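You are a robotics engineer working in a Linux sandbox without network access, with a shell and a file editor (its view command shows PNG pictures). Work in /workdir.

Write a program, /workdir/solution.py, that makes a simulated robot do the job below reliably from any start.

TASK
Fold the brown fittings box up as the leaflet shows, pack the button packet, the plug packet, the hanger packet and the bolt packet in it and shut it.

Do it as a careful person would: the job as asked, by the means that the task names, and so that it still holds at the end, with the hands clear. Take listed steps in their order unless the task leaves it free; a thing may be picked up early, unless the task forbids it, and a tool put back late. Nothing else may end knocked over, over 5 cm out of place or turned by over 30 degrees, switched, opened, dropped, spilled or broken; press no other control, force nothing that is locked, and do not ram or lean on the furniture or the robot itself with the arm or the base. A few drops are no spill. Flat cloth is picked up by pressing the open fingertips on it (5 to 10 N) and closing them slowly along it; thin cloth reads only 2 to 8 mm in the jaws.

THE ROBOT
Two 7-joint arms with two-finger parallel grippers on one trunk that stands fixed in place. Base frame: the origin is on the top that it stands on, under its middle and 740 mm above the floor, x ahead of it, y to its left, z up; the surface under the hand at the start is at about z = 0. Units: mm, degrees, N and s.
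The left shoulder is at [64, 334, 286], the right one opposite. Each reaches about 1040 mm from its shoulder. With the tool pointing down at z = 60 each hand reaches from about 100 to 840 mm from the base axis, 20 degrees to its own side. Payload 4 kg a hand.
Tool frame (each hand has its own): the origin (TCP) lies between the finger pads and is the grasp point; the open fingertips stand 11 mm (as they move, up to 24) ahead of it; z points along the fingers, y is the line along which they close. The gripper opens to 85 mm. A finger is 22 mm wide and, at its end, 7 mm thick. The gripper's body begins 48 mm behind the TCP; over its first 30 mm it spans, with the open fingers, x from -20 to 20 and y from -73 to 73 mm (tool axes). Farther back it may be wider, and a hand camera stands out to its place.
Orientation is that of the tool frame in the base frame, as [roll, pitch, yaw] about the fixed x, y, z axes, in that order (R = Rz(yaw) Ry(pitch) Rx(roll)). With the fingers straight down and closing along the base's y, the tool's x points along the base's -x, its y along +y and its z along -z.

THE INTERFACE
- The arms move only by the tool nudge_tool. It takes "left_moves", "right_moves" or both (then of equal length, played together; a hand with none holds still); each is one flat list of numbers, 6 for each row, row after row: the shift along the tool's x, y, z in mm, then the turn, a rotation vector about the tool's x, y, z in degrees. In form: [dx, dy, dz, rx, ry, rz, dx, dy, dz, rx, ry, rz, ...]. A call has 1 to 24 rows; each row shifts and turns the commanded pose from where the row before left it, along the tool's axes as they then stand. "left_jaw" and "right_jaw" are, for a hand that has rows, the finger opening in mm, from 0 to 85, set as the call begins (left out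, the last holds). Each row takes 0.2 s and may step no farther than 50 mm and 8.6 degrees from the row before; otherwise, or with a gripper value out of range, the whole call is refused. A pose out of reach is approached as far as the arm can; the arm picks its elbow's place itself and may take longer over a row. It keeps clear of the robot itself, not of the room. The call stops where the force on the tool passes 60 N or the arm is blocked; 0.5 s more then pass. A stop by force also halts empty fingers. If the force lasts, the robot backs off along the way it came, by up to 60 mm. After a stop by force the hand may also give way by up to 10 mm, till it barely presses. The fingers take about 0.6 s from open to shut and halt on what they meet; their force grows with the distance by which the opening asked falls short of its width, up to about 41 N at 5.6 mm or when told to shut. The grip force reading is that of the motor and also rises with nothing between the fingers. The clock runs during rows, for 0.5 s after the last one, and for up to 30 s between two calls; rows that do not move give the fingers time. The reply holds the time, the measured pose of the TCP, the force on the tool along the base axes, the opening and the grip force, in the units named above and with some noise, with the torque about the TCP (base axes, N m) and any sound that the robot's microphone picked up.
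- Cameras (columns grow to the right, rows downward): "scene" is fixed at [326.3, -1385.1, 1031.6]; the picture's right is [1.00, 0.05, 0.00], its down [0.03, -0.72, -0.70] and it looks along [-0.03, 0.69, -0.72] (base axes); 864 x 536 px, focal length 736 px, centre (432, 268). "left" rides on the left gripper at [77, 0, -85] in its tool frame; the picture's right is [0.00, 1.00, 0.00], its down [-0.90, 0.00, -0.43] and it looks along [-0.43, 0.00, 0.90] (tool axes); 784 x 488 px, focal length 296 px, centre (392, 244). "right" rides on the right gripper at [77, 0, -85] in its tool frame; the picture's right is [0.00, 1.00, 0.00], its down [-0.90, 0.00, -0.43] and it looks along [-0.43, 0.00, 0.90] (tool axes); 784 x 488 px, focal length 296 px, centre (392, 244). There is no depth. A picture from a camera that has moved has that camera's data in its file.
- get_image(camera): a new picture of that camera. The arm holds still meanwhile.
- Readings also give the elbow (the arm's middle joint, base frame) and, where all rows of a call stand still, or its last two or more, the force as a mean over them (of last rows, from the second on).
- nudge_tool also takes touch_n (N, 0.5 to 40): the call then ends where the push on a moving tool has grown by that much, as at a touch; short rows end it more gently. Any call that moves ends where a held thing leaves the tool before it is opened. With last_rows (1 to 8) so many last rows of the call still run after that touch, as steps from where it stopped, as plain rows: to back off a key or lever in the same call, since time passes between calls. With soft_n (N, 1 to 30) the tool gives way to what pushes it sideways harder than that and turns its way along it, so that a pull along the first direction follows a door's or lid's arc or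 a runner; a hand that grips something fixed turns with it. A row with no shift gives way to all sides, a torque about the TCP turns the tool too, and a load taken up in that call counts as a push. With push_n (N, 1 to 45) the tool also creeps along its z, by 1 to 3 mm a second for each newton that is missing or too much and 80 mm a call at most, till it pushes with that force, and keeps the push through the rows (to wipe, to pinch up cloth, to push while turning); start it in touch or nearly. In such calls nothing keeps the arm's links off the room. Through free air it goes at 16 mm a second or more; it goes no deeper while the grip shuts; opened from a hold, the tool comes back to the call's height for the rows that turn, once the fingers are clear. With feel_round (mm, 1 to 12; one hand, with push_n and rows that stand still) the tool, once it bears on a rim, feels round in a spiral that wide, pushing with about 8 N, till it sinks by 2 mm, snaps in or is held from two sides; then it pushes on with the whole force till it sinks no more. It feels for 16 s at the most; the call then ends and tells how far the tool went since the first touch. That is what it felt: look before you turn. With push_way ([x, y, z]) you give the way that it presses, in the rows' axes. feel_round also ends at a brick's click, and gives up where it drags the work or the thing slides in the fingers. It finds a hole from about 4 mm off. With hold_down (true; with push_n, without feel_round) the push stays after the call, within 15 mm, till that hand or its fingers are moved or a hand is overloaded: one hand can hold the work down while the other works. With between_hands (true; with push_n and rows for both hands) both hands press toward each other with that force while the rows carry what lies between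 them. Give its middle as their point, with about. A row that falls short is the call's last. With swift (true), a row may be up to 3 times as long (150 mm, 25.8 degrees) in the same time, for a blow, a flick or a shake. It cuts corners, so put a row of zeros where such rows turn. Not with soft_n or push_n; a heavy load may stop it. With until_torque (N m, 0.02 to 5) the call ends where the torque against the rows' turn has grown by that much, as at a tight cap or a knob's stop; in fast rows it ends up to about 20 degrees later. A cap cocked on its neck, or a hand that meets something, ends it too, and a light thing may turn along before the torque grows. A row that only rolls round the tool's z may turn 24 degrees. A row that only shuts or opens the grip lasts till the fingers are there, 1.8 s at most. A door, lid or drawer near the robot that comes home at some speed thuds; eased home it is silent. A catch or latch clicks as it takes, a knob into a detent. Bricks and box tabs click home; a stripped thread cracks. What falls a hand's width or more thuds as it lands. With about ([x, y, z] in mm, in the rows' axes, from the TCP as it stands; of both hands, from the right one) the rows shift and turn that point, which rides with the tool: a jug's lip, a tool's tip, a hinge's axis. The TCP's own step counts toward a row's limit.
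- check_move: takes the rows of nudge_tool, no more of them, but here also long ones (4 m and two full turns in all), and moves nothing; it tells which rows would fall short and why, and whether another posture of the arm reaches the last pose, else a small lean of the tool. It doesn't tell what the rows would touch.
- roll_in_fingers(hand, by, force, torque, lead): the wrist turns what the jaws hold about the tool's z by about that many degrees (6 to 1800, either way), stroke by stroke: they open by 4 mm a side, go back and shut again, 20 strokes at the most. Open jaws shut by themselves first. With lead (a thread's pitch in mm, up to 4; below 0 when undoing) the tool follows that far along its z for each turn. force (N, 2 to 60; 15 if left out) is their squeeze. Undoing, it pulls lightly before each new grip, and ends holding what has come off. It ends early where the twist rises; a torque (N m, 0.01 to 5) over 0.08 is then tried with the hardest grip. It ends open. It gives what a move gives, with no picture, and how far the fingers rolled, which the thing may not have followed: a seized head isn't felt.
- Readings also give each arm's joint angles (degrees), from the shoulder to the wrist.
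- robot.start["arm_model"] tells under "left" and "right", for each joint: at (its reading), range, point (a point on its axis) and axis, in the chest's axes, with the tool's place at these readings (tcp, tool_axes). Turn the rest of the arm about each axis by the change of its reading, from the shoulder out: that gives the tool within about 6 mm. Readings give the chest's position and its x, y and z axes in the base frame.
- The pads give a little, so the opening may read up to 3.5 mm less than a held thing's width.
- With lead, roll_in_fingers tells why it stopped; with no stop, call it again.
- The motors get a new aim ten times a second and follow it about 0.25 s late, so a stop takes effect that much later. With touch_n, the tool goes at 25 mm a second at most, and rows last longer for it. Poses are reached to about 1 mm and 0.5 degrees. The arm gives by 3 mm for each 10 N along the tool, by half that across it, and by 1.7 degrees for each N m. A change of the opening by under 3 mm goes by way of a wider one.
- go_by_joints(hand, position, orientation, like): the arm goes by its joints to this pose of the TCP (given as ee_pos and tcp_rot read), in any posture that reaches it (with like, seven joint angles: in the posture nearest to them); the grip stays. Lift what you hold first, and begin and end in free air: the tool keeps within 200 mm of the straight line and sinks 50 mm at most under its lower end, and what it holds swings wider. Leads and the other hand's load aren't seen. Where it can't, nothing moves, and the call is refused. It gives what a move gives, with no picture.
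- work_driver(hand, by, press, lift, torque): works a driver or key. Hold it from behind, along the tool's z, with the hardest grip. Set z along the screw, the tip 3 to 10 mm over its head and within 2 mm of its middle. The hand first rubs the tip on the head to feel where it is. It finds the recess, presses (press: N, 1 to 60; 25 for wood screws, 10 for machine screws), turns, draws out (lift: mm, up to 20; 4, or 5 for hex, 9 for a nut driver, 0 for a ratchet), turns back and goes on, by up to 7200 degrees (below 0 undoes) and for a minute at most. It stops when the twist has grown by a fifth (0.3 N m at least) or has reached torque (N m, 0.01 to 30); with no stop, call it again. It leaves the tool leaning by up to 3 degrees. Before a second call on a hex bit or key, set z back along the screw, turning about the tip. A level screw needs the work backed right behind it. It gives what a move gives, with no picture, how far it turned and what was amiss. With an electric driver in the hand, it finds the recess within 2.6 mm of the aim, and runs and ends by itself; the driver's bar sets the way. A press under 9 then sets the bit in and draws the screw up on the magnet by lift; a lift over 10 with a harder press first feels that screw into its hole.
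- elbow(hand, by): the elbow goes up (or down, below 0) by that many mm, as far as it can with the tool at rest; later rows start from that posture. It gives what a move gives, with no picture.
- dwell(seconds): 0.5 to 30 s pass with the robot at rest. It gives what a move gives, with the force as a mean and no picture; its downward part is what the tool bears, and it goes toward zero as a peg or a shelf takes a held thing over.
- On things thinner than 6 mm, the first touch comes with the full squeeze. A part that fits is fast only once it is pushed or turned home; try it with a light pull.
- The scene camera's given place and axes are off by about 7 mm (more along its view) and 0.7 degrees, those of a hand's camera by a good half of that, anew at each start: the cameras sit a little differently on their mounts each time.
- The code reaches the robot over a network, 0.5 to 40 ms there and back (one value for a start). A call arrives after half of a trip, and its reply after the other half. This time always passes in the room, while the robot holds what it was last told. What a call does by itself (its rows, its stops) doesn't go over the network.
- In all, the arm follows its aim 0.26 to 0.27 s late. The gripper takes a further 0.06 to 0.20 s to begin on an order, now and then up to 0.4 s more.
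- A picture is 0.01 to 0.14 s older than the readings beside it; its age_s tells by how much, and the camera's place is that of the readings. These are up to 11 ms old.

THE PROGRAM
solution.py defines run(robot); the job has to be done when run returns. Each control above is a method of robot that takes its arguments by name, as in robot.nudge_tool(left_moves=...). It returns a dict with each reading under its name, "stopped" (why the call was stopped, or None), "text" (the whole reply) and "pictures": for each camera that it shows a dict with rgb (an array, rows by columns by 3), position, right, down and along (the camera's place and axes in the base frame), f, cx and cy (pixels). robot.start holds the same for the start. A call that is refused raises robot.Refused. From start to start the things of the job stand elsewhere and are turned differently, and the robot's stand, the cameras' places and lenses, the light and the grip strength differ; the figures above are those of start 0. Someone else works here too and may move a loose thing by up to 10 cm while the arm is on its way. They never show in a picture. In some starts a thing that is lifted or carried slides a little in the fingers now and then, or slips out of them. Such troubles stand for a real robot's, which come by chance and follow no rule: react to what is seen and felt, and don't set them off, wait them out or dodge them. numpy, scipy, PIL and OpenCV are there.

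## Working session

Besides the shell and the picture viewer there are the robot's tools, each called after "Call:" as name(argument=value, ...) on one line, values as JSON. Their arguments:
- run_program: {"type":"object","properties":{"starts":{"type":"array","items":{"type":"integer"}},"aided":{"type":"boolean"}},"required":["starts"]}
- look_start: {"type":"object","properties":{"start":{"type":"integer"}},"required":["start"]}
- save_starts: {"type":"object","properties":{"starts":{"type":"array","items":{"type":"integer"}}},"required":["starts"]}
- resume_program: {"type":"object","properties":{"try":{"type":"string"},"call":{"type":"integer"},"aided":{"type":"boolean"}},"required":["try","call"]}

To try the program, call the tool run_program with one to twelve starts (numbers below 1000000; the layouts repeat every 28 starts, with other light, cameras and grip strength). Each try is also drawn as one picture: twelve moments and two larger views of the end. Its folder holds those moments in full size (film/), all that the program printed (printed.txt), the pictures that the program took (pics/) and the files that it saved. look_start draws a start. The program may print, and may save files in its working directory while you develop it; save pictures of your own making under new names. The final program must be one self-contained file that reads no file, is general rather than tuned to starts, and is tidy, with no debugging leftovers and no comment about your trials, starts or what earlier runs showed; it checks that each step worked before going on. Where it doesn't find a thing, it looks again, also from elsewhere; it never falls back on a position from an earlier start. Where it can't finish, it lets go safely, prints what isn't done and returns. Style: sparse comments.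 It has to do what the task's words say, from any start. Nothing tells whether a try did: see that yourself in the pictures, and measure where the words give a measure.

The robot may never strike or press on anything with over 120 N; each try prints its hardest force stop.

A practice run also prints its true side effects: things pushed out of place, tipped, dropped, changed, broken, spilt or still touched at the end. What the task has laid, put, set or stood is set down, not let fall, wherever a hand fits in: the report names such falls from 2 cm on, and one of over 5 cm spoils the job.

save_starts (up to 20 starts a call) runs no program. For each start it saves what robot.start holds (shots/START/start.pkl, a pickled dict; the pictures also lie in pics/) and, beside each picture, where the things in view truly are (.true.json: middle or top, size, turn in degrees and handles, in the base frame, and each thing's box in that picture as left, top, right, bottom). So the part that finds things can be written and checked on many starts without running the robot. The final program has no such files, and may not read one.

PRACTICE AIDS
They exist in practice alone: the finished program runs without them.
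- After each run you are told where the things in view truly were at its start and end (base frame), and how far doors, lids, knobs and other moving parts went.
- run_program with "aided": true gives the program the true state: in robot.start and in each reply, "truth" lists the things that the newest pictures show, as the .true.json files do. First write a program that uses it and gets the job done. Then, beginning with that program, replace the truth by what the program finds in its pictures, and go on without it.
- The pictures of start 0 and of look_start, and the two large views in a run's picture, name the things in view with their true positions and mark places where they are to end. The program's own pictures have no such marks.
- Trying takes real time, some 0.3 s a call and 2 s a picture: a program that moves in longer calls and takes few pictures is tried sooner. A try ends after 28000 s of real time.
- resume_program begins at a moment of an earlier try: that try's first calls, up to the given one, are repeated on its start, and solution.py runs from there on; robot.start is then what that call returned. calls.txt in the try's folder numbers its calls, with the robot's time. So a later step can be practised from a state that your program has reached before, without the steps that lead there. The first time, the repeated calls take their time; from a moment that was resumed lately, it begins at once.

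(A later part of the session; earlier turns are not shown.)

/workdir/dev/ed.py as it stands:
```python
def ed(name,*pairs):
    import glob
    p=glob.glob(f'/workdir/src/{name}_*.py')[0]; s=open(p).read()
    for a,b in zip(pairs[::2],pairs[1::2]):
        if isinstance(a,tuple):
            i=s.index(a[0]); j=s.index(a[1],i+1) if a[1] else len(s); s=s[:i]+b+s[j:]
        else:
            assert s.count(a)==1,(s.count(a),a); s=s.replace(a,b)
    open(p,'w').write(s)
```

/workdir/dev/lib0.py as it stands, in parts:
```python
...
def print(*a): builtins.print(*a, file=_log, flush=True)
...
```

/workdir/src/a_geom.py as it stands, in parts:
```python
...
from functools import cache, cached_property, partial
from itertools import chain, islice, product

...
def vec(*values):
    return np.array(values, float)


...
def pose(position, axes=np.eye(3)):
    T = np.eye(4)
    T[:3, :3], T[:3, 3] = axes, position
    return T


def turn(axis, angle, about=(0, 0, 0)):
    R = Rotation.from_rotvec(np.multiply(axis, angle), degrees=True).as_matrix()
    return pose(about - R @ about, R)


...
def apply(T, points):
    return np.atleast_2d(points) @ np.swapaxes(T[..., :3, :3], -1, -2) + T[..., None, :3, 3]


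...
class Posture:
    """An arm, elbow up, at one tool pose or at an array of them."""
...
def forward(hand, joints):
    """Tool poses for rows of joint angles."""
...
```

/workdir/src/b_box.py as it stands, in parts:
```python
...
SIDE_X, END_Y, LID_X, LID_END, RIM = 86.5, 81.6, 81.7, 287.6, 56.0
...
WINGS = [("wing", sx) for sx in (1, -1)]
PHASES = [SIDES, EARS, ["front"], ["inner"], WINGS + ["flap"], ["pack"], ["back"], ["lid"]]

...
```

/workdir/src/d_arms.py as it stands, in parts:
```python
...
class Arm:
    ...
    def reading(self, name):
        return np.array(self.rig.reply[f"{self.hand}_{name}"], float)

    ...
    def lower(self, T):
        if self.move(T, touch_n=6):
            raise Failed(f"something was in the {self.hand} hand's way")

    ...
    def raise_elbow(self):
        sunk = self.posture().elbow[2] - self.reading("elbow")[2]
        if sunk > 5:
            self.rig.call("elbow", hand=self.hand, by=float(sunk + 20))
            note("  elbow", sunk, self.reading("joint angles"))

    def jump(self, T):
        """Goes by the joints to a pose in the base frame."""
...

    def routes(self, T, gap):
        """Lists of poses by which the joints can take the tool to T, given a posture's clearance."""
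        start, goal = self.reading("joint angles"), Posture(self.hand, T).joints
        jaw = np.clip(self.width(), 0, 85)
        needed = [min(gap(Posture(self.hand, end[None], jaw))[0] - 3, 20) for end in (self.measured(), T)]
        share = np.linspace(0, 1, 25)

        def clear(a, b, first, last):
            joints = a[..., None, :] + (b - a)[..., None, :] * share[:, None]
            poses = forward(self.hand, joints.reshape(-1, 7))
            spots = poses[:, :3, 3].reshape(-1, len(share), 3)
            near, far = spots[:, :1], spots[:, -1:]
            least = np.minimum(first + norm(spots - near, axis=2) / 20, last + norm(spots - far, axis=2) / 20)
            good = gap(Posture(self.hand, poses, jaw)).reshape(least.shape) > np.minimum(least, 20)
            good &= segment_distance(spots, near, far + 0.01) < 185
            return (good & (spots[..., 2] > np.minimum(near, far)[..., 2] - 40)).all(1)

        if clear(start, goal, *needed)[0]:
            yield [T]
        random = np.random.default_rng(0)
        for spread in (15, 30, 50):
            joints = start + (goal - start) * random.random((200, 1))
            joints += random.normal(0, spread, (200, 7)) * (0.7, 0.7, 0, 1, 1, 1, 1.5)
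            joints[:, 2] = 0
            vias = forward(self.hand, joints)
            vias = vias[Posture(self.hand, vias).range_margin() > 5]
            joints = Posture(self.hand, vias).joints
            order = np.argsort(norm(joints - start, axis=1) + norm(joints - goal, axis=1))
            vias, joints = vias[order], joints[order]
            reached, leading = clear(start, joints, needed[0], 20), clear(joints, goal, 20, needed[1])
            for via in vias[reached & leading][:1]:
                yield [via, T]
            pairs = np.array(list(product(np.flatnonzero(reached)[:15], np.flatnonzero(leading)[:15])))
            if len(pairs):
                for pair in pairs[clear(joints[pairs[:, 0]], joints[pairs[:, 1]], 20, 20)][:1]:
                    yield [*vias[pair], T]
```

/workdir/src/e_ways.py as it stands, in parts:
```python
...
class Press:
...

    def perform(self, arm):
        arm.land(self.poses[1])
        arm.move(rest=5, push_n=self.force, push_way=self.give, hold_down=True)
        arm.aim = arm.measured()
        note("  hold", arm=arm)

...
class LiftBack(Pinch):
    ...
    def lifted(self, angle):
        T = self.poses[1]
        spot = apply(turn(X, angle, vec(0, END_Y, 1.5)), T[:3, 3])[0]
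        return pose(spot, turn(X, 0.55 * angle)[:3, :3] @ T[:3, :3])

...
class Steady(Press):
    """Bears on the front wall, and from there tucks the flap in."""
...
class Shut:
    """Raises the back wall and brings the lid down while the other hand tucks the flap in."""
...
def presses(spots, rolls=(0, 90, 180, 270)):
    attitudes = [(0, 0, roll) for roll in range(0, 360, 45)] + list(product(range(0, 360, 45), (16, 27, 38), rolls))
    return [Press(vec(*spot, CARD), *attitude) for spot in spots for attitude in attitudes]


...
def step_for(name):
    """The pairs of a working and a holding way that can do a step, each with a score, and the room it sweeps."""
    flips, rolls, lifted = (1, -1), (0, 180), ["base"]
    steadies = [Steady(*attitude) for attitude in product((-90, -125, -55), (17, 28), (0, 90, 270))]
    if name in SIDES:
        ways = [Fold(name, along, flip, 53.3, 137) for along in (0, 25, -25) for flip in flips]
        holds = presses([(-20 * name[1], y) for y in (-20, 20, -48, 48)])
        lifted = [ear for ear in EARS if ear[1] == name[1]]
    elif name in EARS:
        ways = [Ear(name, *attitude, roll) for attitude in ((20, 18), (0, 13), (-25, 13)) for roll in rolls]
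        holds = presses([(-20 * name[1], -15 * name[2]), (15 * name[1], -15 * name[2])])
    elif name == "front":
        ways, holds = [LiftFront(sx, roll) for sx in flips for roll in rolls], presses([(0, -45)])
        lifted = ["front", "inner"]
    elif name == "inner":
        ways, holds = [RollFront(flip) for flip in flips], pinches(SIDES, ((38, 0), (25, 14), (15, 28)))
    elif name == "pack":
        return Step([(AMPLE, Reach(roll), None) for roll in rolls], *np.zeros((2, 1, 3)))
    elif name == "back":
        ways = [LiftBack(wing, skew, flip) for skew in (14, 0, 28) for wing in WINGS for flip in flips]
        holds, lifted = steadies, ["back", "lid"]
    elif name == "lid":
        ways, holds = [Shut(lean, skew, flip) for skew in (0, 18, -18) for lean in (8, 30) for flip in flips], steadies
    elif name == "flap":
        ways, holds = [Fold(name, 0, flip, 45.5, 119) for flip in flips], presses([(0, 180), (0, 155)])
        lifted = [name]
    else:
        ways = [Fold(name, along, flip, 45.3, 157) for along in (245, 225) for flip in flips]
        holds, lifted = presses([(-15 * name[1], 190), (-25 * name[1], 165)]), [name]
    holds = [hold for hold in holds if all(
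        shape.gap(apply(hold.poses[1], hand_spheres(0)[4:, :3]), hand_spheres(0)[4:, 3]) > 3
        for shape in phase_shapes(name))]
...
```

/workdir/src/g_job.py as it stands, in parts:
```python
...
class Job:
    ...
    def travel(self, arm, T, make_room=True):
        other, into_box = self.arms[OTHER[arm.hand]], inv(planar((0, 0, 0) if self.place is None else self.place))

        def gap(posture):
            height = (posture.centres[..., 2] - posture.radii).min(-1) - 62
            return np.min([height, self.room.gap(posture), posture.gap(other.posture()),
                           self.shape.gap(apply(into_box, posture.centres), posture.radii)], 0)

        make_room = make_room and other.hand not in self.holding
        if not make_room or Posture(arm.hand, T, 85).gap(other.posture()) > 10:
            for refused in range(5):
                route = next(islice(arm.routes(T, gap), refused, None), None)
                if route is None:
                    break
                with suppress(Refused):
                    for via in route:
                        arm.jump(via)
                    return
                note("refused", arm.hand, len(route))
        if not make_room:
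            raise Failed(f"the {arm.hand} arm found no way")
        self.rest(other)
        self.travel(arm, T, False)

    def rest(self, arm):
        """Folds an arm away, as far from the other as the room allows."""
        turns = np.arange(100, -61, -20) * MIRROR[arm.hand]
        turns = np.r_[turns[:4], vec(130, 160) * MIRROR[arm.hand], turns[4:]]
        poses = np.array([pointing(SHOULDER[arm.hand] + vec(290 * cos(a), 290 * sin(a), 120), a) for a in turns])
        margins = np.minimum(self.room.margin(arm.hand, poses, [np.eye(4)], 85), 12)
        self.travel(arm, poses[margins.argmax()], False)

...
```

View /workdir/runs/053_start0/film.png

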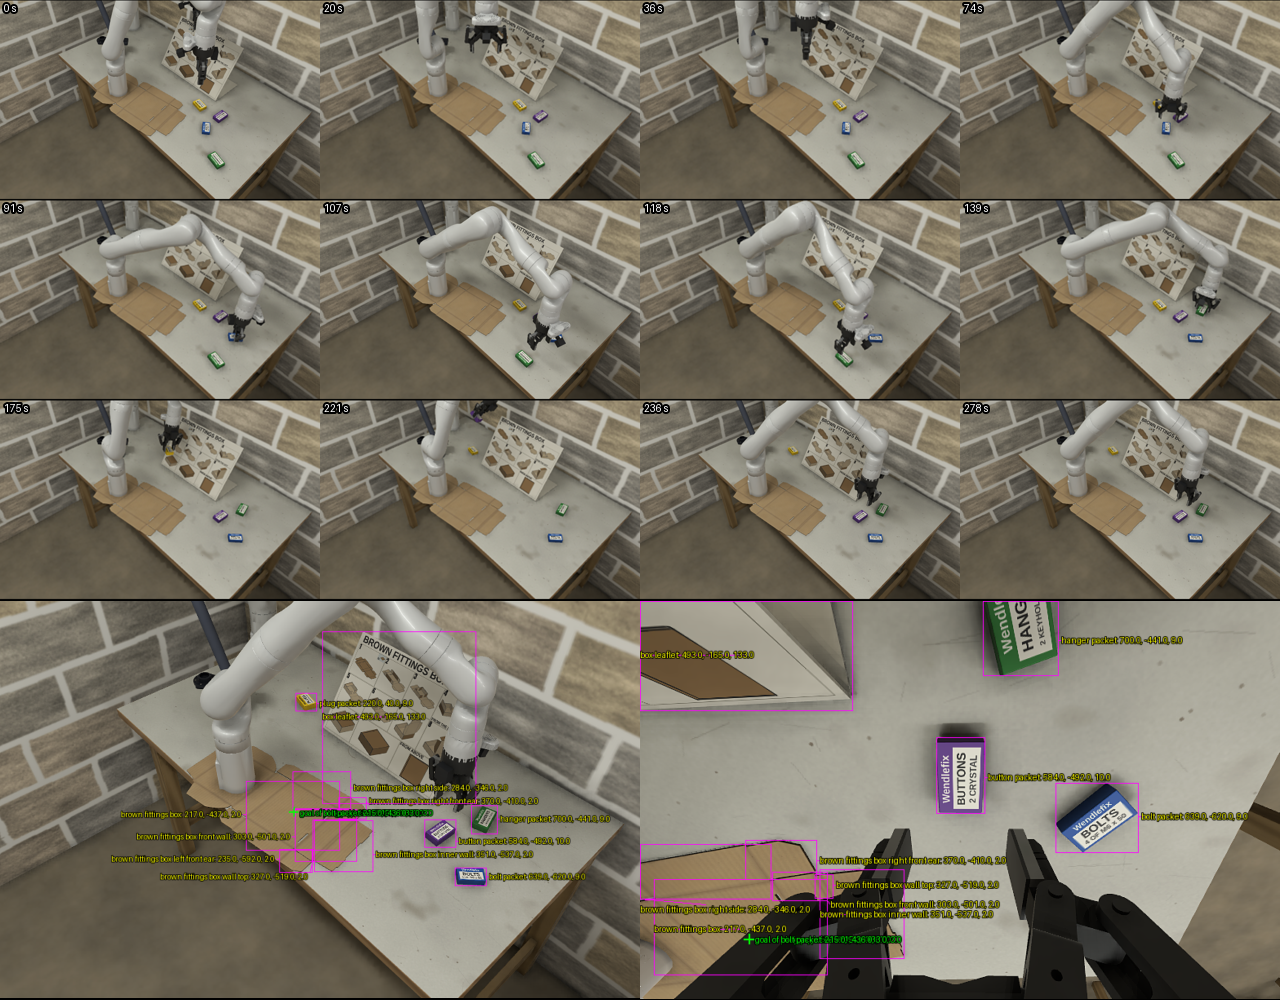

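```bash
cd /workdir && sed -n '84,104p' runs/053_start0/calls.txt | tr '\n' ';'
```

```text
84 199.2 s nudge_tool;85 200.9 s nudge_tool;86 202.7 s nudge_tool;87 203.4 s go_by_joints;88 207.8 s go_by_joints;89 209.7 s go_by_joints;90 211.5 s go_by_joints;91 212.3 s go_by_joints;92 214.7 s go_by_joints;93 218.4 s go_by_joints;94 221.0 s go_by_joints;95 223.5 s go_by_joints;96 226.1 s go_by_joints;97 230.6 s nudge_tool;98 232.0 s nudge_tool;99 233.0 s nudge_tool;100 234.5 s nudge_tool;101 234.6 s get_image;102 234.6 s get_image;103 234.7 s get_image;104 236.1 s get_image;
```

```bash
cd /workdir && cat > /tmp/e.py <<'EOF'
exec(open('/workdir/dev/ed.py').read())
ed('b','["pack"], ["back"], ["lid"]]','["back"], ["pack"], ["lid"]]')
ed('e',('        T = self.poses[1]\n        spot = apply(turn(X, angle','    def perform'),
'''        pads = apply(self.poses[1], Z * 14)[0]
        spot = apply(turn(X, angle, vec(0, END_Y, 1.5)), pads + Y * angle / 40)[0]
        return pose(spot - pads) @ turn(X, 0.55 * angle, pads) @ self.poses[1]

''',
'holds, lifted = steadies, ["back", "lid"]','holds, lifted = presses([(0, -15), (0, 20)]), ["back", "lid"]',
'    steadies = [Steady(*attitude) for attitude in product((-90, -125, -55), (17, 28), (0, 90, 270))]\n','',
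'''        ways, holds = [Shut(lean, skew, flip) for skew in (0, 18, -18) for lean in (8, 30) for flip in flips], steadies
''','''        ways = [Shut(lean, skew, flip) for skew in (0, 18, -18) for lean in (8, 30) for flip in flips]
        holds = [Steady(*attitude) for attitude in product((-90, -125, -55), (17, 28), (0, 90, 270))]
''')
ed('d','''    def routes(self''','''    def swing(self, T):
        """Goes by the joints as far as the robot will, and feels its way over the rest."""
        poses = [*forward(self.hand, np.linspace(self.reading("joint angles"), Posture(self.hand, T).joints, 9))[1:-1], T]
        while poses:
            for count in range(len(poses), 0, -2):
                with suppress(Refused):
                    self.jump(poses[count - 1])
                    break
            else:
                count = 1
                self.lower(inv(self.frame) @ poses[0])
                self.raise_elbow()
            poses = poses[count:]

    def routes(self''',
'''        """Lists of poses by which the joints can take the tool to T, given a posture's clearance."""''',
'''        """Poses by which the joints can take the tool to T, given a posture's clearance."""''',
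'def routes(self','def route(self','yield [T]','return [T]','yield [via, T]','return [via, T]','yield [*vias[pair], T]','return [*vias[pair], T]\n        return []',
'for spread in (15, 30, 50):','for spread in (15, 30, 50, 30, 50):')
ed('g',('            for refused in range(5):','        if not make_room:\n'),'''            route = arm.route(T, gap)
            for via in route:
                arm.swing(via)
            if route:
                return
''')
ed('a','chain, islice, product','chain, product')
EOF
python3 /tmp/e.py && cat > sm <<'EOF'
#!/usr/bin/env python3
# sm RUN : compact summary of every start's log
import sys,glob,re
for d in sorted(glob.glob(f'/workdir/runs/{sys.argv[1]}_*'),key=lambda d:int(re.sub(r'\D','',d.split('start')[1]) or 0)):
    L=open(d+'/log.txt').read().splitlines(); out=[]; err=0; share=1; ref=0
    for i,l in enumerate(L):
        if l.startswith('=='):
            n=l[3:l.index(' call')]; out.append('drag' if 'None' in n else 'mv' if '[' in n else n.strip('(')[:2])
        elif l.startswith('park'): out.append('P')
        elif l.startswith('REFUSED'): ref+=1
        elif l.startswith(('FAILED','STOP','SHORT')): out.append(f'\n    !{i+1} '+l[:170]+'\n   ')
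        elif l.startswith('Traceback'): out.append('\n'+'\n'.join(L[-8:]))
        elif l.startswith('END'): out.append(l)
        m=re.search(r'ERR \[(.*?)\]',l)
        if m and l.startswith('check'): v=list(map(float,m[1].split())); err=max(err,abs(v[0]),abs(v[1]),3*abs(v[2]))
        m=re.search(r'share (\S+)',l)
        if m and l.startswith('check'): share=min(share,float(m[1]))
    print(d.split('_')[1][5:],f'(L{int(d.split("start")[1].split("_")[0])%28})',' '.join(out),f'err{err:.1f} sh{share} ref{ref}')
EOF
chmod +x sm; ./sm 053; ./build fails=3
```

```text
0 (L0) P P 
    !14 FAILED something was in the right hand's way call 38 t 104.4 cpu 28 lower < shift_packet < park < clear_way
    P P P 
    !43 FAILED the right arm found no way call 100 t 234.5 cpu 34 travel < travel < shift_packet < park
    P 
    !63 FAILED the right arm found no way call 128 t 278.1 cpu 39 travel < travel < shift_packet < park
    END t 278.1 cpu 39 err0.0 sh1 ref10
27 (L27) P drag si mv si ea ea ea ea fr in wi mv wi fl pa ba li 
    !155 FAILED the panel is still seen where it was call 518 t 1026.2 cpu 57 fold < follow < finish
    li 
    !169 FAILED the panel is still seen where it was call 560 t 1094.0 cpu 59 fold < follow < finish
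    li 
    !183 FAILED the panel is still seen where it was call 602 t 1161.7 cpu 62 fold < follow < finish
    END t 1161.7 cpu 62 err1.8 sh0.65 ref0
1952 lines
```

Call:
run_program(starts=[0,1,2,3,12,15,23,24], aided=true)

```text
start 0: the program ran to its end; ended at 308 s after 136 calls; force stops 0; side effects: none; picture: runs/054_start0/film.png
truly, at the start (base frame, mm): brown fittings box middle [217.0, -437.0, 2.0], turned 53.0 degrees; button packet middle [585.0, -492.0, 10.0], turned 41.0 degrees; brown fittings box inside top [215.0, -436.0, 3.0], turned 53.0 degrees; plug packet middle [488.0, -420.0, 9.0], turned 123.0 degrees; hanger packet middle [540.0, -742.0, 9.0], turned 122.0 degrees; bolt packet middle [510.0, -569.0, 9.0], turned 84.0 degrees; box leaflet middle [493.0, -165.0, 133.0], turned -45.0 degrees; brown fittings box inner wall middle [351.0, -537.0, 2.0], turned to -0.0 degrees (shut 90.0, open 0.0); brown fittings box wall top middle [327.0, -519.0, 2.0], turned to -0.0 degrees (shut 90.0, open 0.0); brown fittings box front wall middle [303.0, -501.0, 2.0], turned to -0.0 degrees (shut 90.0, open 0.0); brown fittings box right front ear middle [370.0, -410.0, 2.0], turned to -0.0 degrees (shut 90.0, open 0.0); brown fittings box left front ear middle [235.0, -592.0, 2.0], turned to -0.0 degrees (shut 90.0, open 0.0); brown fittings box right side middle [284.0, -346.0, 2.0], turned to -0.0 degrees (shut 90.0, open 0.0); brown fittings box right back ear middle [198.0, -282.0, 2.0], turned to 0.0 degrees (shut 90.0, open 0.0); brown fittings box left side middle [149.0, -527.0, 2.0], turned to -0.0 degrees (shut 90.0, open 0.0)
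truly, at the end (base frame, mm): brown fittings box middle [217.0, -437.0, 2.0], turned 53.0 degrees; button packet middle [584.0, -490.0, 10.0], turned 42.0 degrees; brown fittings box inside top [215.0, -436.0, 3.0], turned 53.0 degrees; plug packet middle [220.0, 40.0, 9.0], turned 120.0 degrees; hanger packet middle [700.0, -440.0, 9.0], turned 60.0 degrees; bolt packet middle [639.0, -620.0, 9.0], turned 0.0 degrees; brown fittings box right front ear middle [370.0, -410.0, 2.0], turned to -0.0 degrees (shut 90.0, open 0.0); brown fittings box inner wall middle [351.0, -537.0, 2.0], turned to -0.0 degrees (shut 90.0, open 0.0); brown fittings box wall top middle [327.0, -519.0, 2.0], turned to -0.0 degrees (shut 90.0, open 0.0); brown fittings box front wall middle [303.0, -501.0, 2.0], turned to -0.0 degrees (shut 90.0, open 0.0); box leaflet middle [493.0, -165.0, 133.0], turned -45.0 degrees; brown fittings box right side middle [284.0, -346.0, 2.0], turned to -0.0 degrees (shut 90.0, open 0.0); brown fittings box left front ear middle [235.0, -592.0, 2.0], turned to -0.0 degrees (shut 90.0, open 0.0)
truly, parts that move: brown fittings box inner wall turns from 90 (shut) to 0 (open) degrees: -0 at the start, -0 to -0 on the way, -0 at the end; brown fittings box wall top turns from 90 (shut) to 0 (open) degrees: -0 at the start, -0 to -0 on the way, -0 at the end; brown fittings box front wall turns from 90 (shut) to 0 (open) degrees: -0 at the start, -0 to -0 on the way, -0 at the end; brown fittings box right front ear turns from 90 (shut) to 0 (open) degrees: -0 at the start, -0 to -0 on the way, -0 at the end; brown fittings box left front ear turns from 90 (shut) to 0 (open) degrees: -0 at the start, -0 to -0 on the way, -0 at the end; brown fittings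 box right side turns from 90 (shut) to 0 (open) degrees: -0 at the start, -0 to -0 on the way, -0 at the end; brown fittings box right back ear turns from 90 (shut) to 0 (open) degrees: 0 at the start, 0 to 0 on the way, 0 at the end; brown fittings box left side turns from 90 (shut) to 0 (open) degrees: -0 at the start, -0 to -0 on the way, -0 at the end
Trying again: right hand out of reach, approached as far as the arm can
Trying again: right hand out of reach, approached as far as the arm can
Trying again: right hand out of reach, approached as far as the arm can

start 1: the program ran to its end; ended at 366 s after 171 calls; force stops 0; side effects: none; picture: runs/054_start1/film.png
truly, at the start (base frame, mm): brown fittings box middle [261.0, -428.0, 2.0], turned 51.0 degrees; button packet middle [563.0, -404.0, 10.0], turned 124.0 degrees; brown fittings box inside top [260.0, -427.0, 3.0], turned 51.0 degrees; plug packet middle [559.0, -575.0, 9.0], turned -81.0 degrees; hanger packet middle [557.0, -719.0, 9.0], turned -14.0 degrees; bolt packet middle [378.0, -666.0, 9.0], turned 11.0 degrees; box leaflet middle [355.0, -84.0, 133.0], turned -41.0 degrees; brown fittings box inner wall middle [391.0, -534.0, 2.0], turned to -0.0 degrees (shut 90.0, open 0.0); brown fittings box wall top middle [368.0, -516.0, 2.0], turned to -0.0 degrees (shut 90.0, open 0.0); brown fittings box front wall middle [345.0, -497.0, 2.0], turned to -0.0 degrees (shut 90.0, open 0.0); brown fittings box left front ear middle [273.0, -584.0, 2.0], turned to -0.0 degrees (shut 90.0, open 0.0); brown fittings box right front ear middle [416.0, -409.0, 2.0], turned to -0.0 degrees (shut 90.0, open 0.0); brown fittings box right back ear middle [249.0, -273.0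, 2.0], turned to 0.0 degrees (shut 90.0, open 0.0); brown fittings box right lid wing middle [160.0, -213.0, 2.0], turned to 0.0 degrees (shut 90.0, open 0.0); brown fittings box right side middle [333.0, -341.0, 2.0], turned to -0.0 degrees (shut 90.0, open 0.0); brown fittings box left side middle [189.0, -516.0, 2.0], turned to -0.0 degrees (shut 90.0, open 0.0)
truly, at the end (base frame, mm): brown fittings box middle [362.0, -482.0, 2.0], turned 52.0 degrees; button packet middle [118.0, 140.0, 10.0], turned 180.0 degrees; brown fittings box inside top [361.0, -481.0, 3.0], turned 52.0 degrees; plug packet middle [640.0, -280.0, 9.0], turned 180.0 degrees; hanger packet middle [701.0, -399.0, 9.0], turned 179.0 degrees; bolt packet middle [683.0, -540.0, 9.0], turned 0.0 degrees; brown fittings box right front ear middle [516.0, -459.0, 2.0], turned to 0.0 degrees (shut 90.0, open 0.0); brown fittings box inner wall middle [495.0, -585.0, 2.0], turned to -0.0 degrees (shut 90.0, open 0.0); brown fittings box wall top middle [471.0, -567.0, 2.0], turned to 0.2 degrees (shut 90.0, open 0.0); brown fittings box front wall middle [448.0, -549.0, 2.0], turned to 0.2 degrees (shut 90.0, open 0.0); brown fittings box right side middle [431.0, -393.0, 2.0], turned to 0.2 degrees (shut 90.0, open 0.0); brown fittings box left front ear middle [378.0, -638.0, 2.0], turned to 0.0 degrees (shut 90.0, open 0.0); brown fittings box left side middle [293.0, -572.0, 2.0], turned to 0.2 degrees (shut 90.0, open 0.0); brown fittings box right back ear middle [346.0, -327.0, 2.0], turned to 0.2 degrees (shut 90.0, open 0.0); box leaflet middle [355.0, -84.0, 133.0], turned -41.0 degrees; brown fittings box back wall middle [276.0, -416.0, 2.0], turned to -0.0 degrees (shut 90.0,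 open 0.0)
truly, parts that move: brown fittings box inner wall turns from 90 (shut) to 0 (open) degrees: -0 at the start, -0 to -0 on the way, -0 at the end; brown fittings box wall top turns from 90 (shut) to 0 (open) degrees: -0 at the start, -0 to 0.3 on the way, 0.2 at the end; brown fittings box front wall turns from 90 (shut) to 0 (open) degrees: -0 at the start, -0 to 0.8 on the way, 0.2 at the end; brown fittings box left front ear turns from 90 (shut) to 0 (open) degrees: -0 at the start, -0 to -0 on the way, 0 at the end; brown fittings box right front ear turns from 90 (shut) to 0 (open) degrees: -0 at the start, -0 to -0 on the way, 0 at the end; brown fittings box right back ear turns from 90 (shut) to 0 (open) degrees: 0 at the start, 0 to 0.2 on the way, 0.2 at the end; brown fittings box right lid wing turns from 90 (shut) to 0 (open) degrees: 0 at the start, 0 to 0.1 on the way, 0.1 at the end; brown fittings box right side turns from 90 (shut) to 0 (open) degrees: -0 at the start, -0 to 0.2 on the way, 0.2 at the end
Trying again: the box isn't where it was
Trying again: the right arm found no way
Trying again: the right arm found no way

start 2: the program ran to its end; ended at 161 s after 84 calls; force stops 0; side effects: none; picture: runs/054_start2/film.png
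truly, at the start (base frame, mm): brown fittings box middle [236.0, -152.0, 2.0], turned 152.0 degrees; button packet middle [270.0, 302.0, 10.0], turned -57.0 degrees; brown fittings box inside top [235.0, -154.0, 3.0], turned 152.0 degrees; plug packet middle [281.0, 190.0, 9.0], turned 1.0 degrees; hanger packet middle [172.0, 316.0, 9.0], turned -15.0 degrees; bolt packet middle [109.0, 144.0, 9.0], turned 80.0 degrees; brown fittings box left front ear middle [387.0, -111.0, 2.0], turned to -0.0 degrees (shut 90.0, open 0.0); brown fittings box inner wall middle [316.0, -5.0, 2.0], turned to -0.0 degrees (shut 90.0, open 0.0); brown fittings box wall top middle [302.0, -31.0, 2.0], turned to -0.0 degrees (shut 90.0, open 0.0); brown fittings box front wall middle [288.0, -57.0, 2.0], turned to -0.0 degrees (shut 90.0, open 0.0); brown fittings box left side middle [336.0, -206.0, 2.0], turned to -0.0 degrees (shut 90.0, open 0.0); brown fittings box right front ear middle [188.0, -4.0, 2.0], turned to -0.0 degrees (shut 90.0, open 0.0); brown fittings box right side middle [137.0, -98.0, 2.0], turned to -0.0 degrees (shut 90.0, open 0.0); brown fittings box left back ear middle [284.0, -301.0, 2.0], turned to 0.0 degrees (shut 90.0, open 0.0); brown fittings box back wall middle [185.0, -247.0, 2.0], turned to -0.0 degrees (shut 90.0, open 0.0); brown fittings box right back ear middle [86.0, -193.0, 2.0], turned to 0.0 degrees (shut 90.0, open 0.0)
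truly, at the end (base frame, mm): brown fittings box middle [236.0, -152.0, 2.0], turned 152.0 degrees; button packet middle [270.0, 302.0, 10.0], turned -57.0 degrees; brown fittings box inside top [235.0, -154.0, 3.0], turned 152.0 degrees; plug packet middle [281.0, 190.0, 9.0], turned 1.0 degrees; hanger packet middle [172.0, 316.0, 9.0], turned -15.0 degrees; bolt packet middle [-239.0, 222.0, 9.0], turned 60.0 degrees; brown fittings box inner wall middle [316.0, -5.0, 2.0], turned to -0.0 degrees (shut 90.0, open 0.0); brown fittings box right front ear middle [188.0, -4.0, 2.0], turned to -0.0 degrees (shut 90.0, open 0.0); brown fittings box wall top middle [302.0, -31.0, 2.0], turned to -0.0 degrees (shut 90.0, open 0.0); brown fittings box front wall middle [288.0, -57.0, 2.0], turned to -0.0 degrees (shut 90.0, open 0.0); brown fittings box left front ear middle [387.0, -111.0, 2.0], turned to -0.0 degrees (shut 90.0, open 0.0); brown fittings box right side middle [137.0, -98.0, 2.0], turned to -0.0 degrees (shut 90.0, open 0.0); brown fittings box left side middle [336.0, -206.0, 2.0], turned to -0.0 degrees (shut 90.0, open 0.0); brown fittings box right back ear middle [86.0, -193.0, 2.0], turned to 0.0 degrees (shut 90.0, open 0.0)
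truly, parts that move: brown fittings box left front ear turns from 90 (shut) to 0 (open) degrees: -0 at the start, -0 to -0 on the way, -0 at the end; brown fittings box inner wall turns from 90 (shut) to 0 (open) degrees: -0 at the start, -0 to -0 on the way, -0 at the end; brown fittings box wall top turns from 90 (shut) to 0 (open) degrees: -0 at the start, -0 to -0 on the way, -0 at the end; brown fittings box front wall turns from 90 (shut) to 0 (open) degrees: -0 at the start, -0 to -0 on the way, -0 at the end; brown fittings box left side turns from 90 (shut) to 0 (open) degrees: -0 at the start, -0 to -0 on the way, -0 at the end; brown fittings box right front ear turns from 90 (shut) to 0 (open) degrees: -0 at the start, -0 to -0 on the way, -0 at the end; brown fittings box right side turns from 90 (shut) to 0 (open) degrees: -0 at the start, -0 to -0 on the way, -0 at the end; brown fittings box left back ear turns from 90 (shut) to 0 (open) degrees: 0 at the start, 0 to 0 on the way, 0 at the end
Trying again: there is no free spot for the plug packet
Trying again: there is no free spot for the plug packet
Trying again: there is no free spot for the plug packet

start 3: the program ran to its end; ended at 251 s after 174 calls; force stops 0; side effects: none; picture: runs/054_start3/film.png
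truly, at the start (base frame, mm): brown fittings box middle [154.0, -134.0, 2.0], turned -175.0 degrees; button packet middle [244.0, 314.0, 10.0], turned -127.0 degrees; brown fittings box inside top [154.0, -136.0, 3.0], turned -175.0 degrees; plug packet middle [23.0, 110.0, 9.0], turned 16.0 degrees; hanger packet middle [185.0, 173.0, 9.0], turned -147.0 degrees; bolt packet middle [80.0, 187.0, 9.0], turned -4.0 degrees; brown fittings box left front ear middle [258.0, -17.0, 2.0], turned to -0.0 degrees (shut 90.0, open 0.0); brown fittings box left side middle [267.0, -125.0, 2.0], turned to -0.0 degrees (shut 90.0, open 0.0); brown fittings box wall top middle [143.0, 4.0, 2.0], turned to -0.0 degrees (shut 90.0, open 0.0); brown fittings box front wall middle [145.0, -26.0, 2.0], turned to -0.0 degrees (shut 90.0, open 0.0); brown fittings box inner wall middle [140.0, 33.0, 2.0], turned to -0.0 degrees (shut 90.0, open 0.0); brown fittings box left back ear middle [276.0, -232.0, 2.0], turned to 0.0 degrees (shut 90.0, open 0.0); brown fittings box back wall middle [163.0, -242.0, 2.0], turned to -0.0 degrees (shut 90.0, open 0.0)
truly, at the end (base frame, mm): brown fittings box middle [154.0, -134.0, 2.0], turned -175.0 degrees; button packet middle [-217.0, 241.0, 10.0], turned -180.0 degrees; brown fittings box inside top [154.0, -136.0, 3.0], turned -175.0 degrees; plug packet middle [23.0, 110.0, 9.0], turned 16.0 degrees; hanger packet middle [-218.0, 142.0, 9.0], turned -120.0 degrees; bolt packet middle [80.0, 187.0, 9.0], turned -4.0 degrees; brown fittings box inner wall middle [140.0, 33.0, 2.0], turned to -0.0 degrees (shut 90.0, open 0.0); brown fittings box wall top middle [143.0, 4.0, 2.0], turned to -0.0 degrees (shut 90.0, open 0.0);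 brown fittings box front wall middle [145.0, -26.0, 2.0], turned to -0.0 degrees (shut 90.0, open 0.0); brown fittings box right front ear middle [33.0, -36.0, 2.0], turned to -0.0 degrees (shut 90.0, open 0.0); brown fittings box left front ear middle [258.0, -17.0, 2.0], turned to -0.0 degrees (shut 90.0, open 0.0); brown fittings box right side middle [41.0, -143.0, 2.0], turned to -0.0 degrees (shut 90.0, open 0.0); brown fittings box left side middle [267.0, -125.0, 2.0], turned to -0.0 degrees (shut 90.0, open 0.0)
truly, parts that move: brown fittings box left front ear turns from 90 (shut) to 0 (open) degrees: -0 at the start, -0 to -0 on the way, -0 at the end; brown fittings box left side turns from 90 (shut) to 0 (open) degrees: -0 at the start, -0 to -0 on the way, -0 at the end; brown fittings box wall top turns from 90 (shut) to 0 (open) degrees: -0 at the start, -0 to -0 on the way, -0 at the end; brown fittings box front wall turns from 90 (shut) to 0 (open) degrees: -0 at the start, -0 to -0 on the way, -0 at the end; brown fittings box inner wall turns from 90 (shut) to 0 (open) degrees: -0 at the start, -0 to -0 on the way, -0 at the end; brown fittings box left back ear turns from 90 (shut) to 0 (open) degrees: 0 at the start, 0 to 0 on the way, 0 at the end; brown fittings box back wall turns from 90 (shut) to 0 (open) degrees: -0 at the start, -0 to -0 on the way, -0 at the end; brown fittings box right front ear turns from 90 (shut) to 0 (open) degrees: -0 at the start, -0 to -0 on the way, -0 at the end
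Trying again: there is no free spot for the bolt packet
Trying again: there is no free spot for the bolt packet
Trying again: there is no free spot for the bolt packet

start 12: the program ran to its end; ended at 392 s after 188 calls; force stops 2, the hardest at 60 N; side effects: none; picture: runs/054_start12/film.png
truly, at the start (base frame, mm): brown fittings box middle [239.0, -396.0, 2.0], turned 56.0 degrees; button packet middle [519.0, -648.0, 10.0], turned 167.0 degrees; plug packet middle [516.0, -516.0, 9.0], turned 142.0 degrees; hanger packet middle [645.0, -544.0, 9.0], turned -87.0 degrees; bolt packet middle [380.0, -697.0, 9.0], turned 44.0 degrees; box leaflet middle [471.0, -169.0, 133.0], turned -47.0 degrees; brown fittings box inner wall middle [379.0, -489.0, 2.0], turned to -0.0 degrees (shut 90.0, open 0.0); brown fittings box wall top middle [354.0, -473.0, 2.0], turned to -0.0 degrees (shut 90.0, open 0.0); brown fittings box left front ear middle [266.0, -550.0, 2.0], turned to -0.0 degrees (shut 90.0, open 0.0); brown fittings box right side middle [302.0, -302.0, 2.0], turned to -0.0 degrees (shut 90.0, open 0.0); brown fittings box front wall middle [329.0, -456.0, 2.0], turned to -0.0 degrees (shut 90.0, open 0.0); brown fittings box right front ear middle [391.0, -362.0, 2.0], turned to -0.0 degrees (shut 90.0, open 0.0); brown fittings box right back ear middle [212.0, -243.0, 2.0], turned to 0.0 degrees (shut 90.0, open 0.0); brown fittings box left side middle [176.0, -490.0, 2.0], turned to -0.0 degrees (shut 90.0, open 0.0); brown fittings box right lid wing middle [117.0, -192.0, 2.0], turned to 0.0 degrees (shut 90.0, open 0.0)
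truly, at the end (base frame, mm): brown fittings box middle [346.0, -504.0, 2.0], turned 54.0 degrees; button packet middle [620.0, -661.0, 10.0], turned 0.0 degrees; brown fittings box inside top [345.0, -503.0, 3.0], turned 54.0 degrees; plug packet middle [700.0, -420.0, 9.0], turned 60.0 degrees; hanger packet middle [645.0, -544.0, 9.0], turned -87.0 degrees; bolt packet middle [217.0, 39.0, 9.0], turned 180.0 degrees; brown fittings box inner wall middle [482.0, -602.0, 2.0], turned to 0.2 degrees (shut 90.0, open 0.0); brown fittings box wall top middle [458.0, -585.0, 2.0], turned to -0.2 degrees (shut 90.0, open 0.0); brown fittings box front wall middle [434.0, -567.0, 2.0], turned to 0.2 degrees (shut 90.0, open 0.0); brown fittings box right front ear middle [500.0, -475.0, 2.0], turned to 0.2 degrees (shut 90.0, open 0.0); brown fittings box left front ear middle [379.0, -642.0, 27.0], turned to -0.1 degrees (shut 90.0, open 0.0); brown fittings box right side middle [413.0, -412.0, 2.0], turned to 0.2 degrees (shut 90.0, open 0.0); brown fittings box left side middle [292.0, -579.0, 28.0], turned to 77.0 degrees (shut 90.0, open 0.0); brown fittings box back wall middle [259.0, -441.0, 2.0], turned to 0.0 degrees (shut 90.0, open 0.0); brown fittings box right back ear middle [325.0, -349.0, 2.0], turned to 0.3 degrees (shut 90.0, open 0.0)
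truly, parts that move: brown fittings box inner wall turns from 90 (shut) to 0 (open) degrees: -0 at the start, -0 to 0.2 on the way, 0.2 at the end; brown fittings box wall top turns from 90 (shut) to 0 (open) degrees: -0 at the start, -0.2 to 0.4 on the way, -0.2 at the end; brown fittings box left front ear turns from 90 (shut) to 0 (open) degrees: -0 at the start, -0.1 to 0.2 on the way, -0.1 at the end; brown fittings box right side turns from 90 (shut) to 0 (open) degrees: -0 at the start, -0 to 0.2 on the way, 0.2 at the end; brown fittings box front wall turns from 90 (shut) to 0 (open) degrees: -0 at the start, -0.1 to 0.6 on the way, 0.2 at the end; brown fittings box right front ear turns from 90 (shut) to 0 (open) degrees: -0 at the start, -0 to 0.2 on the way, 0.2 at the end; brown fittings box right back ear turns from 90 (shut) to 0 (open) degrees: 0 at the start, 0 to 0.3 on the way, 0.3 at the end; brown fittings box left side turns from 90 (shut) to 0 (open) degrees: -0 at the start, -0 to 132.7 on the way, 77 at the end
Trying again: the box isn't where it was
Trying again: stopped (right hand): the force on the tool passed its limit at 60 N (the readings are from after the stop); the commanded pose is now the measured one
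Trying again: stopped (right hand): the force on the tool passed its limit at 60 N (the readings are from after the stop); the commanded pose is now the measured one

start 15: the program ran to its end; ended at 208 s after 95 calls; force stops 0; side effects: none; picture: runs/054_start15/film.png
truly, at the start (base frame, mm): brown fittings box middle [81.0, 162.0, 2.0], turned 4.0 degrees; button packet middle [130.0, -134.0, 10.0], turned -22.0 degrees; brown fittings box inside top [81.0, 163.0, 3.0], turned 4.0 degrees; plug packet middle [142.0, -226.0, 9.0], turned -152.0 degrees; hanger packet middle [244.0, -11.0, 9.0], turned -105.0 degrees; bolt packet middle [7.0, -166.0, 9.0], turned -39.0 degrees; box leaflet middle [478.0, 220.0, 133.0], turned -80.0 degrees
truly, at the end (base frame, mm): brown fittings box middle [81.0, 162.0, 2.0], turned 4.0 degrees; button packet middle [130.0, -134.0, 10.0], turned -22.0 degrees; brown fittings box inside top [81.0, 163.0, 3.0], turned 4.0 degrees; plug packet middle [142.0, -226.0, 9.0], turned -152.0 degrees; hanger packet middle [561.0, -178.0, 9.0], turned 60.0 degrees; bolt packet middle [541.0, -99.0, 9.0], turned 60.0 degrees; brown fittings box inner wall middle [94.0, -5.0, 2.0], turned to -0.0 degrees (shut 90.0, open 0.0); brown fittings box wall top middle [91.0, 24.0, 2.0], turned to -0.0 degrees (shut 90.0, open 0.0); brown fittings box front wall middle [89.0, 54.0, 2.0], turned to -0.0 degrees (shut 90.0, open 0.0); brown fittings box right front ear middle [202.0, 63.0, 2.0], turned to -0.0 degrees (shut 90.0, open 0.0); brown fittings box left front ear middle [-24.0, 46.0, 2.0], turned to -0.0 degrees (shut 90.0, open 0.0); brown fittings box right side middle [194.0, 170.0, 2.0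], turned to -0.0 degrees (shut 90.0, open 0.0); brown fittings box left side middle [-32.0, 153.0, 2.0], turned to -0.0 degrees (shut 90.0, open 0.0); box leaflet middle [478.0, 220.0, 133.0], turned -80.0 degrees; brown fittings box back wall middle [73.0, 270.0, 2.0], turned to -0.0 degrees (shut 90.0, open 0.0); brown fittings box left back ear middle [-40.0, 260.0, 2.0], turned to 0.0 degrees (shut 90.0, open 0.0)
truly, parts that move: brown fittings box right front ear turns from 90 (shut) to 0 (open) degrees: -0 at the start, -0 to -0 on the way, -0 at the end; brown fittings box right side turns from 90 (shut) to 0 (open) degrees: -0 at the start, -0 to -0 on the way, -0 at the end; brown fittings box inner wall turns from 90 (shut) to 0 (open) degrees: -0 at the start, -0 to -0 on the way, -0 at the end; brown fittings box wall top turns from 90 (shut) to 0 (open) degrees: -0 at the start, -0 to -0 on the way, -0 at the end; brown fittings box left front ear turns from 90 (shut) to 0 (open) degrees: -0 at the start, -0 to -0 on the way, -0 at the end; brown fittings box front wall turns from 90 (shut) to 0 (open) degrees: -0 at the start, -0 to -0 on the way, -0 at the end; brown fittings box left side turns from 90 (shut) to 0 (open) degrees: -0 at the start, -0 to -0 on the way, -0 at the end; brown fittings box left back ear turns from 90 (shut) to 0 (open) degrees: 0 at the start, 0 to 0 on the way, 0 at the end
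Trying again: there is no free spot for the hanger packet
Trying again: there is no free spot for the button packet
Trying again: there is no free spot for the button packet

start 23: the program ran to its end; ended at 282 s after 162 calls; force stops 0; side effects: none; picture: runs/054_start23/film.png
truly, at the start (base frame, mm): brown fittings box middle [88.0, 160.0, 2.0], turned -9.0 degrees; button packet middle [249.0, -212.0, 10.0], turned 18.0 degrees; brown fittings box inside top [89.0, 162.0, 3.0], turned -9.0 degrees; plug packet middle [186.0, -61.0, 9.0], turned 123.0 degrees; hanger packet middle [85.0, -139.0, 9.0], turned 99.0 degrees; bolt packet middle [0.0, -161.0, 9.0], turned 123.0 degrees; box leaflet middle [452.0, 125.0, 133.0], turned -92.0 degrees; brown fittings box right side middle [200.0, 142.0, 2.0], turned to -0.0 degrees (shut 90.0, open 0.0); brown fittings box right back ear middle [217.0, 248.0, 2.0], turned to 0.0 degrees (shut 90.0, open 0.0); brown fittings box right front ear middle [182.0, 36.0, 2.0], turned to -0.0 degrees (shut 90.0, open 0.0)
truly, at the end (base frame, mm): brown fittings box middle [88.0, 160.0, 2.0], turned -9.0 degrees; button packet middle [247.0, -211.0, 10.0], turned 18.0 degrees; brown fittings box inside top [89.0, 162.0, 3.0], turned -9.0 degrees; plug packet middle [321.0, -120.0, 9.0], turned -120.0 degrees; hanger packet middle [279.0, 0.0, 9.0], turned 180.0 degrees; bolt packet middle [421.0, -220.0, 9.0], turned 0.0 degrees; brown fittings box right front ear middle [182.0, 36.0, 2.0], turned to -0.0 degrees (shut 90.0, open 0.0); brown fittings box inner wall middle [61.0, -5.0, 2.0], turned to -0.0 degrees (shut 90.0, open 0.0); brown fittings box wall top middle [66.0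, 24.0, 2.0], turned to -0.0 degrees (shut 90.0, open 0.0); brown fittings box front wall middle [71.0, 53.0, 2.0], turned to -0.0 degrees (shut 90.0, open 0.0); brown fittings box right side middle [200.0, 142.0, 2.0], turned to -0.0 degrees (shut 90.0, open 0.0); box leaflet middle [452.0, 125.0, 133.0], turned -92.0 degrees; brown fittings box left front ear middle [-41.0, 72.0, 2.0], turned to -0.0 degrees (shut 90.0, open 0.0)
truly, parts that move: brown fittings box right side turns from 90 (shut) to 0 (open) degrees: -0 at the start, -0 to -0 on the way, -0 at the end; brown fittings box right back ear turns from 90 (shut) to 0 (open) degrees: 0 at the start, 0 to 0 on the way, 0 at the end; brown fittings box right front ear turns from 90 (shut) to 0 (open) degrees: -0 at the start, -0 to -0 on the way, -0 at the end; brown fittings box inner wall turns from 90 (shut) to 0 (open) degrees: -0 at the start, -0 to -0 on the way, -0 at the end; brown fittings box wall top turns from 90 (shut) to 0 (open) degrees: -0 at the start, -0 to -0 on the way, -0 at the end; brown fittings box front wall turns from 90 (shut) to 0 (open) degrees: -0 at the start, -0 to -0 on the way, -0 at the end; brown fittings box left front ear turns from 90 (shut) to 0 (open) degrees: -0 at the start, -0 to -0 on the way, -0 at the end; brown fittings box left side turns from 90 (shut) to 0 (open) degrees: -0 at the start, -0 to -0 on the way, -0 at the end
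Trying again: left hand out of reach, approached as far as the arm can
Trying again: left hand out of reach, approached as far as the arm can
Trying again: left hand out of reach, approached as far as the arm can

start 24: the program ran to its end; ended at 100 s after 35 calls; force stops 0; side effects: none; picture: runs/054_start24/film.png
truly, at the start (base frame, mm): brown fittings box middle [69.0, 176.0, 2.0], turned 1.0 degrees; button packet middle [214.0, -253.0, 10.0], turned 64.0 degrees; plug packet middle [248.0, -18.0, 9.0], turned -79.0 degrees; hanger packet middle [81.0, -183.0, 9.0], turned 139.0 degrees; bolt packet middle [92.0, -77.0, 9.0], turned -150.0 degrees; box leaflet middle [410.0, 151.0, 133.0], turned -87.0 degrees; brown fittings box right side middle [182.0, 177.0, 2.0], turned to -0.0 degrees (shut 90.0, open 0.0); brown fittings box right back ear middle [181.0, 285.0, 2.0], turned to 0.0 degrees (shut 90.0, open 0.0); brown fittings box right front ear middle [183.0, 70.0, 2.0], turned to -0.0 degrees (shut 90.0, open 0.0)
truly, at the end (base frame, mm): brown fittings box middle [69.0, 176.0, 2.0], turned 1.0 degrees; button packet middle [214.0, -253.0, 10.0], turned 64.0 degrees; brown fittings box inside top [69.0, 178.0, 3.0], turned 1.0 degrees; plug packet middle [248.0, -18.0, 9.0], turned -79.0 degrees; hanger packet middle [81.0, -183.0, 9.0], turned 139.0 degrees; bolt packet middle [92.0, -77.0, 9.0], turned -150.0 degrees; brown fittings box inner wall middle [71.0, 9.0, 2.0], turned to -0.0 degrees (shut 90.0, open 0.0); brown fittings box wall top middle [71.0, 38.0, 2.0], turned to -0.0 degrees (shut 90.0, open 0.0); brown fittings box right front ear middle [183.0, 70.0, 2.0], turned to -0.0 degrees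 (shut 90.0, open 0.0); brown fittings box front wall middle [70.0, 68.0, 2.0], turned to -0.0 degrees (shut 90.0, open 0.0); box leaflet middle [410.0, 151.0, 133.0], turned -87.0 degrees; brown fittings box right side middle [182.0, 177.0, 2.0], turned to -0.0 degrees (shut 90.0, open 0.0)
truly, parts that move: brown fittings box right side turns from 90 (shut) to 0 (open) degrees: -0 at the start, -0 to -0 on the way, -0 at the end; brown fittings box right back ear turns from 90 (shut) to 0 (open) degrees: 0 at the start, 0 to 0 on the way, 0 at the end; brown fittings box right front ear turns from 90 (shut) to 0 (open) degrees: -0 at the start, -0 to -0 on the way, -0 at the end; brown fittings box inner wall turns from 90 (shut) to 0 (open) degrees: -0 at the start, -0 to -0 on the way, -0 at the end; brown fittings box wall top turns from 90 (shut) to 0 (open) degrees: -0 at the start, -0 to -0 on the way, -0 at the end; brown fittings box front wall turns from 90 (shut) to 0 (open) degrees: -0 at the start, -0 to -0 on the way, -0 at the end; brown fittings box left front ear turns from 90 (shut) to 0 (open) degrees: -0 at the start, -0 to -0 on the way, -0 at the end
Trying again: there is no room for the remaining steps
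Trying again: there is no room for the remaining steps
Trying again: there is no room for the remaining steps
```

```bash
cd /workdir; ./sm 054
```

```text
0 (L0) P P P P 
    !25 SHORT 75 row 2 (row 2: the arm would meet the other arm; short by 23.0 mm and 4.0 degrees)
    
    !27 FAILED right hand out of reach, approached as far as the arm can call 82 t 220.0 cpu 36 play < move < lower < swing
    P 
    !38 SHORT 100 row 2 (row 2: the arm would meet the other arm; short by 23.0 mm and 4.0 degrees)
    
    !40 FAILED right hand out of reach, approached as far as the arm can call 106 t 263.4 cpu 40 play < move < lower < swing
    P 
    !51 SHORT 124 row 2 (row 2: the arm would meet the other arm; short by 22.0 mm and 4.0 degrees)
    
    !53 FAILED right hand out of reach, approached as far as the arm can call 130 t 307.5 cpu 43 play < move < lower < swing
    END t 307.5 cpu 43 err0.0 sh1 ref6
1 (L1) P P P P drag si 
    !35 FAILED the box isn't where it was call 112 t 282.7 cpu 38 check_box < approach < fold < follow
    P 
    !51 FAILED the right arm found no way call 152 t 341.9 cpu 43 travel < travel < shift_packet < park
    P 
    !61 FAILED the right arm found no way call 171 t 366.4 cpu 48 travel < travel < shift_packet < park
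    END t 366.4 cpu 48 err1.5 sh0.81 ref0
2 (L2) P 
    !22 SHORT 33 row 1
    
    !26 SHORT 35 row 1
    
    !29 SHORT 37 row 1
    
    !32 SHORT 39 row 1
    P 
    !37 FAILED there is no free spot for the plug packet call 49 t 149.2 cpu 43 park < clear_way < follow < finish
    P 
    !45 FAILED there is no free spot for the plug packet call 59 t 154.8 cpu 46 park < clear_way < follow < finish
    P 
    !53 FAILED there is no free spot for the plug packet call 69 t 160.8 cpu 49 park < clear_way < follow < finish
    END t 160.8 cpu 49 err0.0 sh1 ref15
3 (L3) P 
    !22 SHORT 32 row 1
    
    !27 SHORT 34 row 1
    
    !31 SHORT 36 row 1
    
    !35 SHORT 38 row 1
    
    !38 SHORT 40 row 1
    
    !41 SHORT 42 row 1
    
    !48 SHORT 50 row 1
    
    !54 SHORT 52 row 1
    
    !59 SHORT 54 row 1
    
    !64 SHORT 56 row 1
    
    !68 SHORT 58 row 1
    
    !72 SHORT 60 row 1
    
    !75 SHORT 62 row 1
    
    !78 SHORT 64 row 1
    P 
    !99 SHORT 80 row 1
    
    !103 SHORT 82 row 1
    
    !106 SHORT 84 row 1
    
    !109 SHORT 86 row 1
    P 
    !114 FAILED there is no free spot for the bolt packet call 96 t 240.7 cpu 44 park < clear_way < follow < finish
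    P 
    !122 FAILED there is no free spot for the bolt packet call 105 t 245.9 cpu 47 park < clear_way < follow < finish
    P 
    !130 FAILED there is no free spot for the bolt packet call 114 t 250.8 cpu 50 park < clear_way < follow < finish
    END t 250.8 cpu 50 err0.0 sh1 ref60
12 (L12) P P P drag si si 
    !38 FAILED the box isn't where it was call 118 t 269.4 cpu 33 check_box < approach < fold < follow
    P P 
    !53 STOP 157 stopped (right hand): the force on the tool passed its limit at 60 N (the readings are from after the stop); the commanded pose is now the measured on
    
    !55 FAILED stopped (right hand): the force on the tool passed its limit at 60 N (the readings are from after the stop); the commanded pose is now the measured one call 163 t 
    P 
    !65 STOP 180 stopped (right hand): the force on the tool passed its limit at 60 N (the readings are from after the stop); the commanded pose is now the measured on
    
    !67 FAILED stopped (right hand): the force on the tool passed its limit at 60 N (the readings are from after the stop); the commanded pose is now the measured one call 186 t 
    END t 391.7 cpu 40 err1.5 sh0.47 ref2
15 (L15) P P 
    !14 FAILED there is no free spot for the hanger packet call 41 t 129.4 cpu 40 park < clear_way < follow < finish
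    P P 
    !32 FAILED there is no free spot for the button packet call 86 t 203.4 cpu 45 park < clear_way < follow < finish
    P 
    !40 FAILED there is no free spot for the button packet call 95 t 208.4 cpu 48 park < clear_way < follow < finish
    END t 208.4 cpu 48 err0.0 sh1 ref0
23 (L23) P P P P 
    !32 SHORT 77 row 1 (row 1: the arm would meet the other arm; short by 3.0 mm and 1.0 degrees)
    
    !34 FAILED left hand out of reach, approached as far as the arm can call 82 t 220.8 cpu 38 play < move < lower < swing
    P 
    !52 SHORT 102 row 1 (row 1: the arm would meet the other arm; short by 4.0 mm and 1.0 degrees)
    
    !54 FAILED left hand out of reach, approached as far as the arm can call 107 t 250.8 cpu 41 play < move < lower < swing
    P 
    !74 SHORT 128 row 1 (row 1: the arm would meet the other arm; short by 10.0 mm and 2.0 degrees)
    
    !76 FAILED left hand out of reach, approached as far as the arm can call 133 t 282.0 cpu 44 play < move < lower < swing
    END t 282.0 cpu 44 err0.0 sh1 ref29
24 (L24) 
    !8 FAILED there is no room for the remaining steps call 19 t 55.1 cpu 33 plan < finish
    
    !15 FAILED there is no room for the remaining steps call 29 t 98.3 cpu 35 plan < finish
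    
    !21 FAILED there is no room for the remaining steps call 35 t 98.3 cpu 36 plan < finish
    END t 98.3 cpu 36 err0.0 sh1 ref0
```

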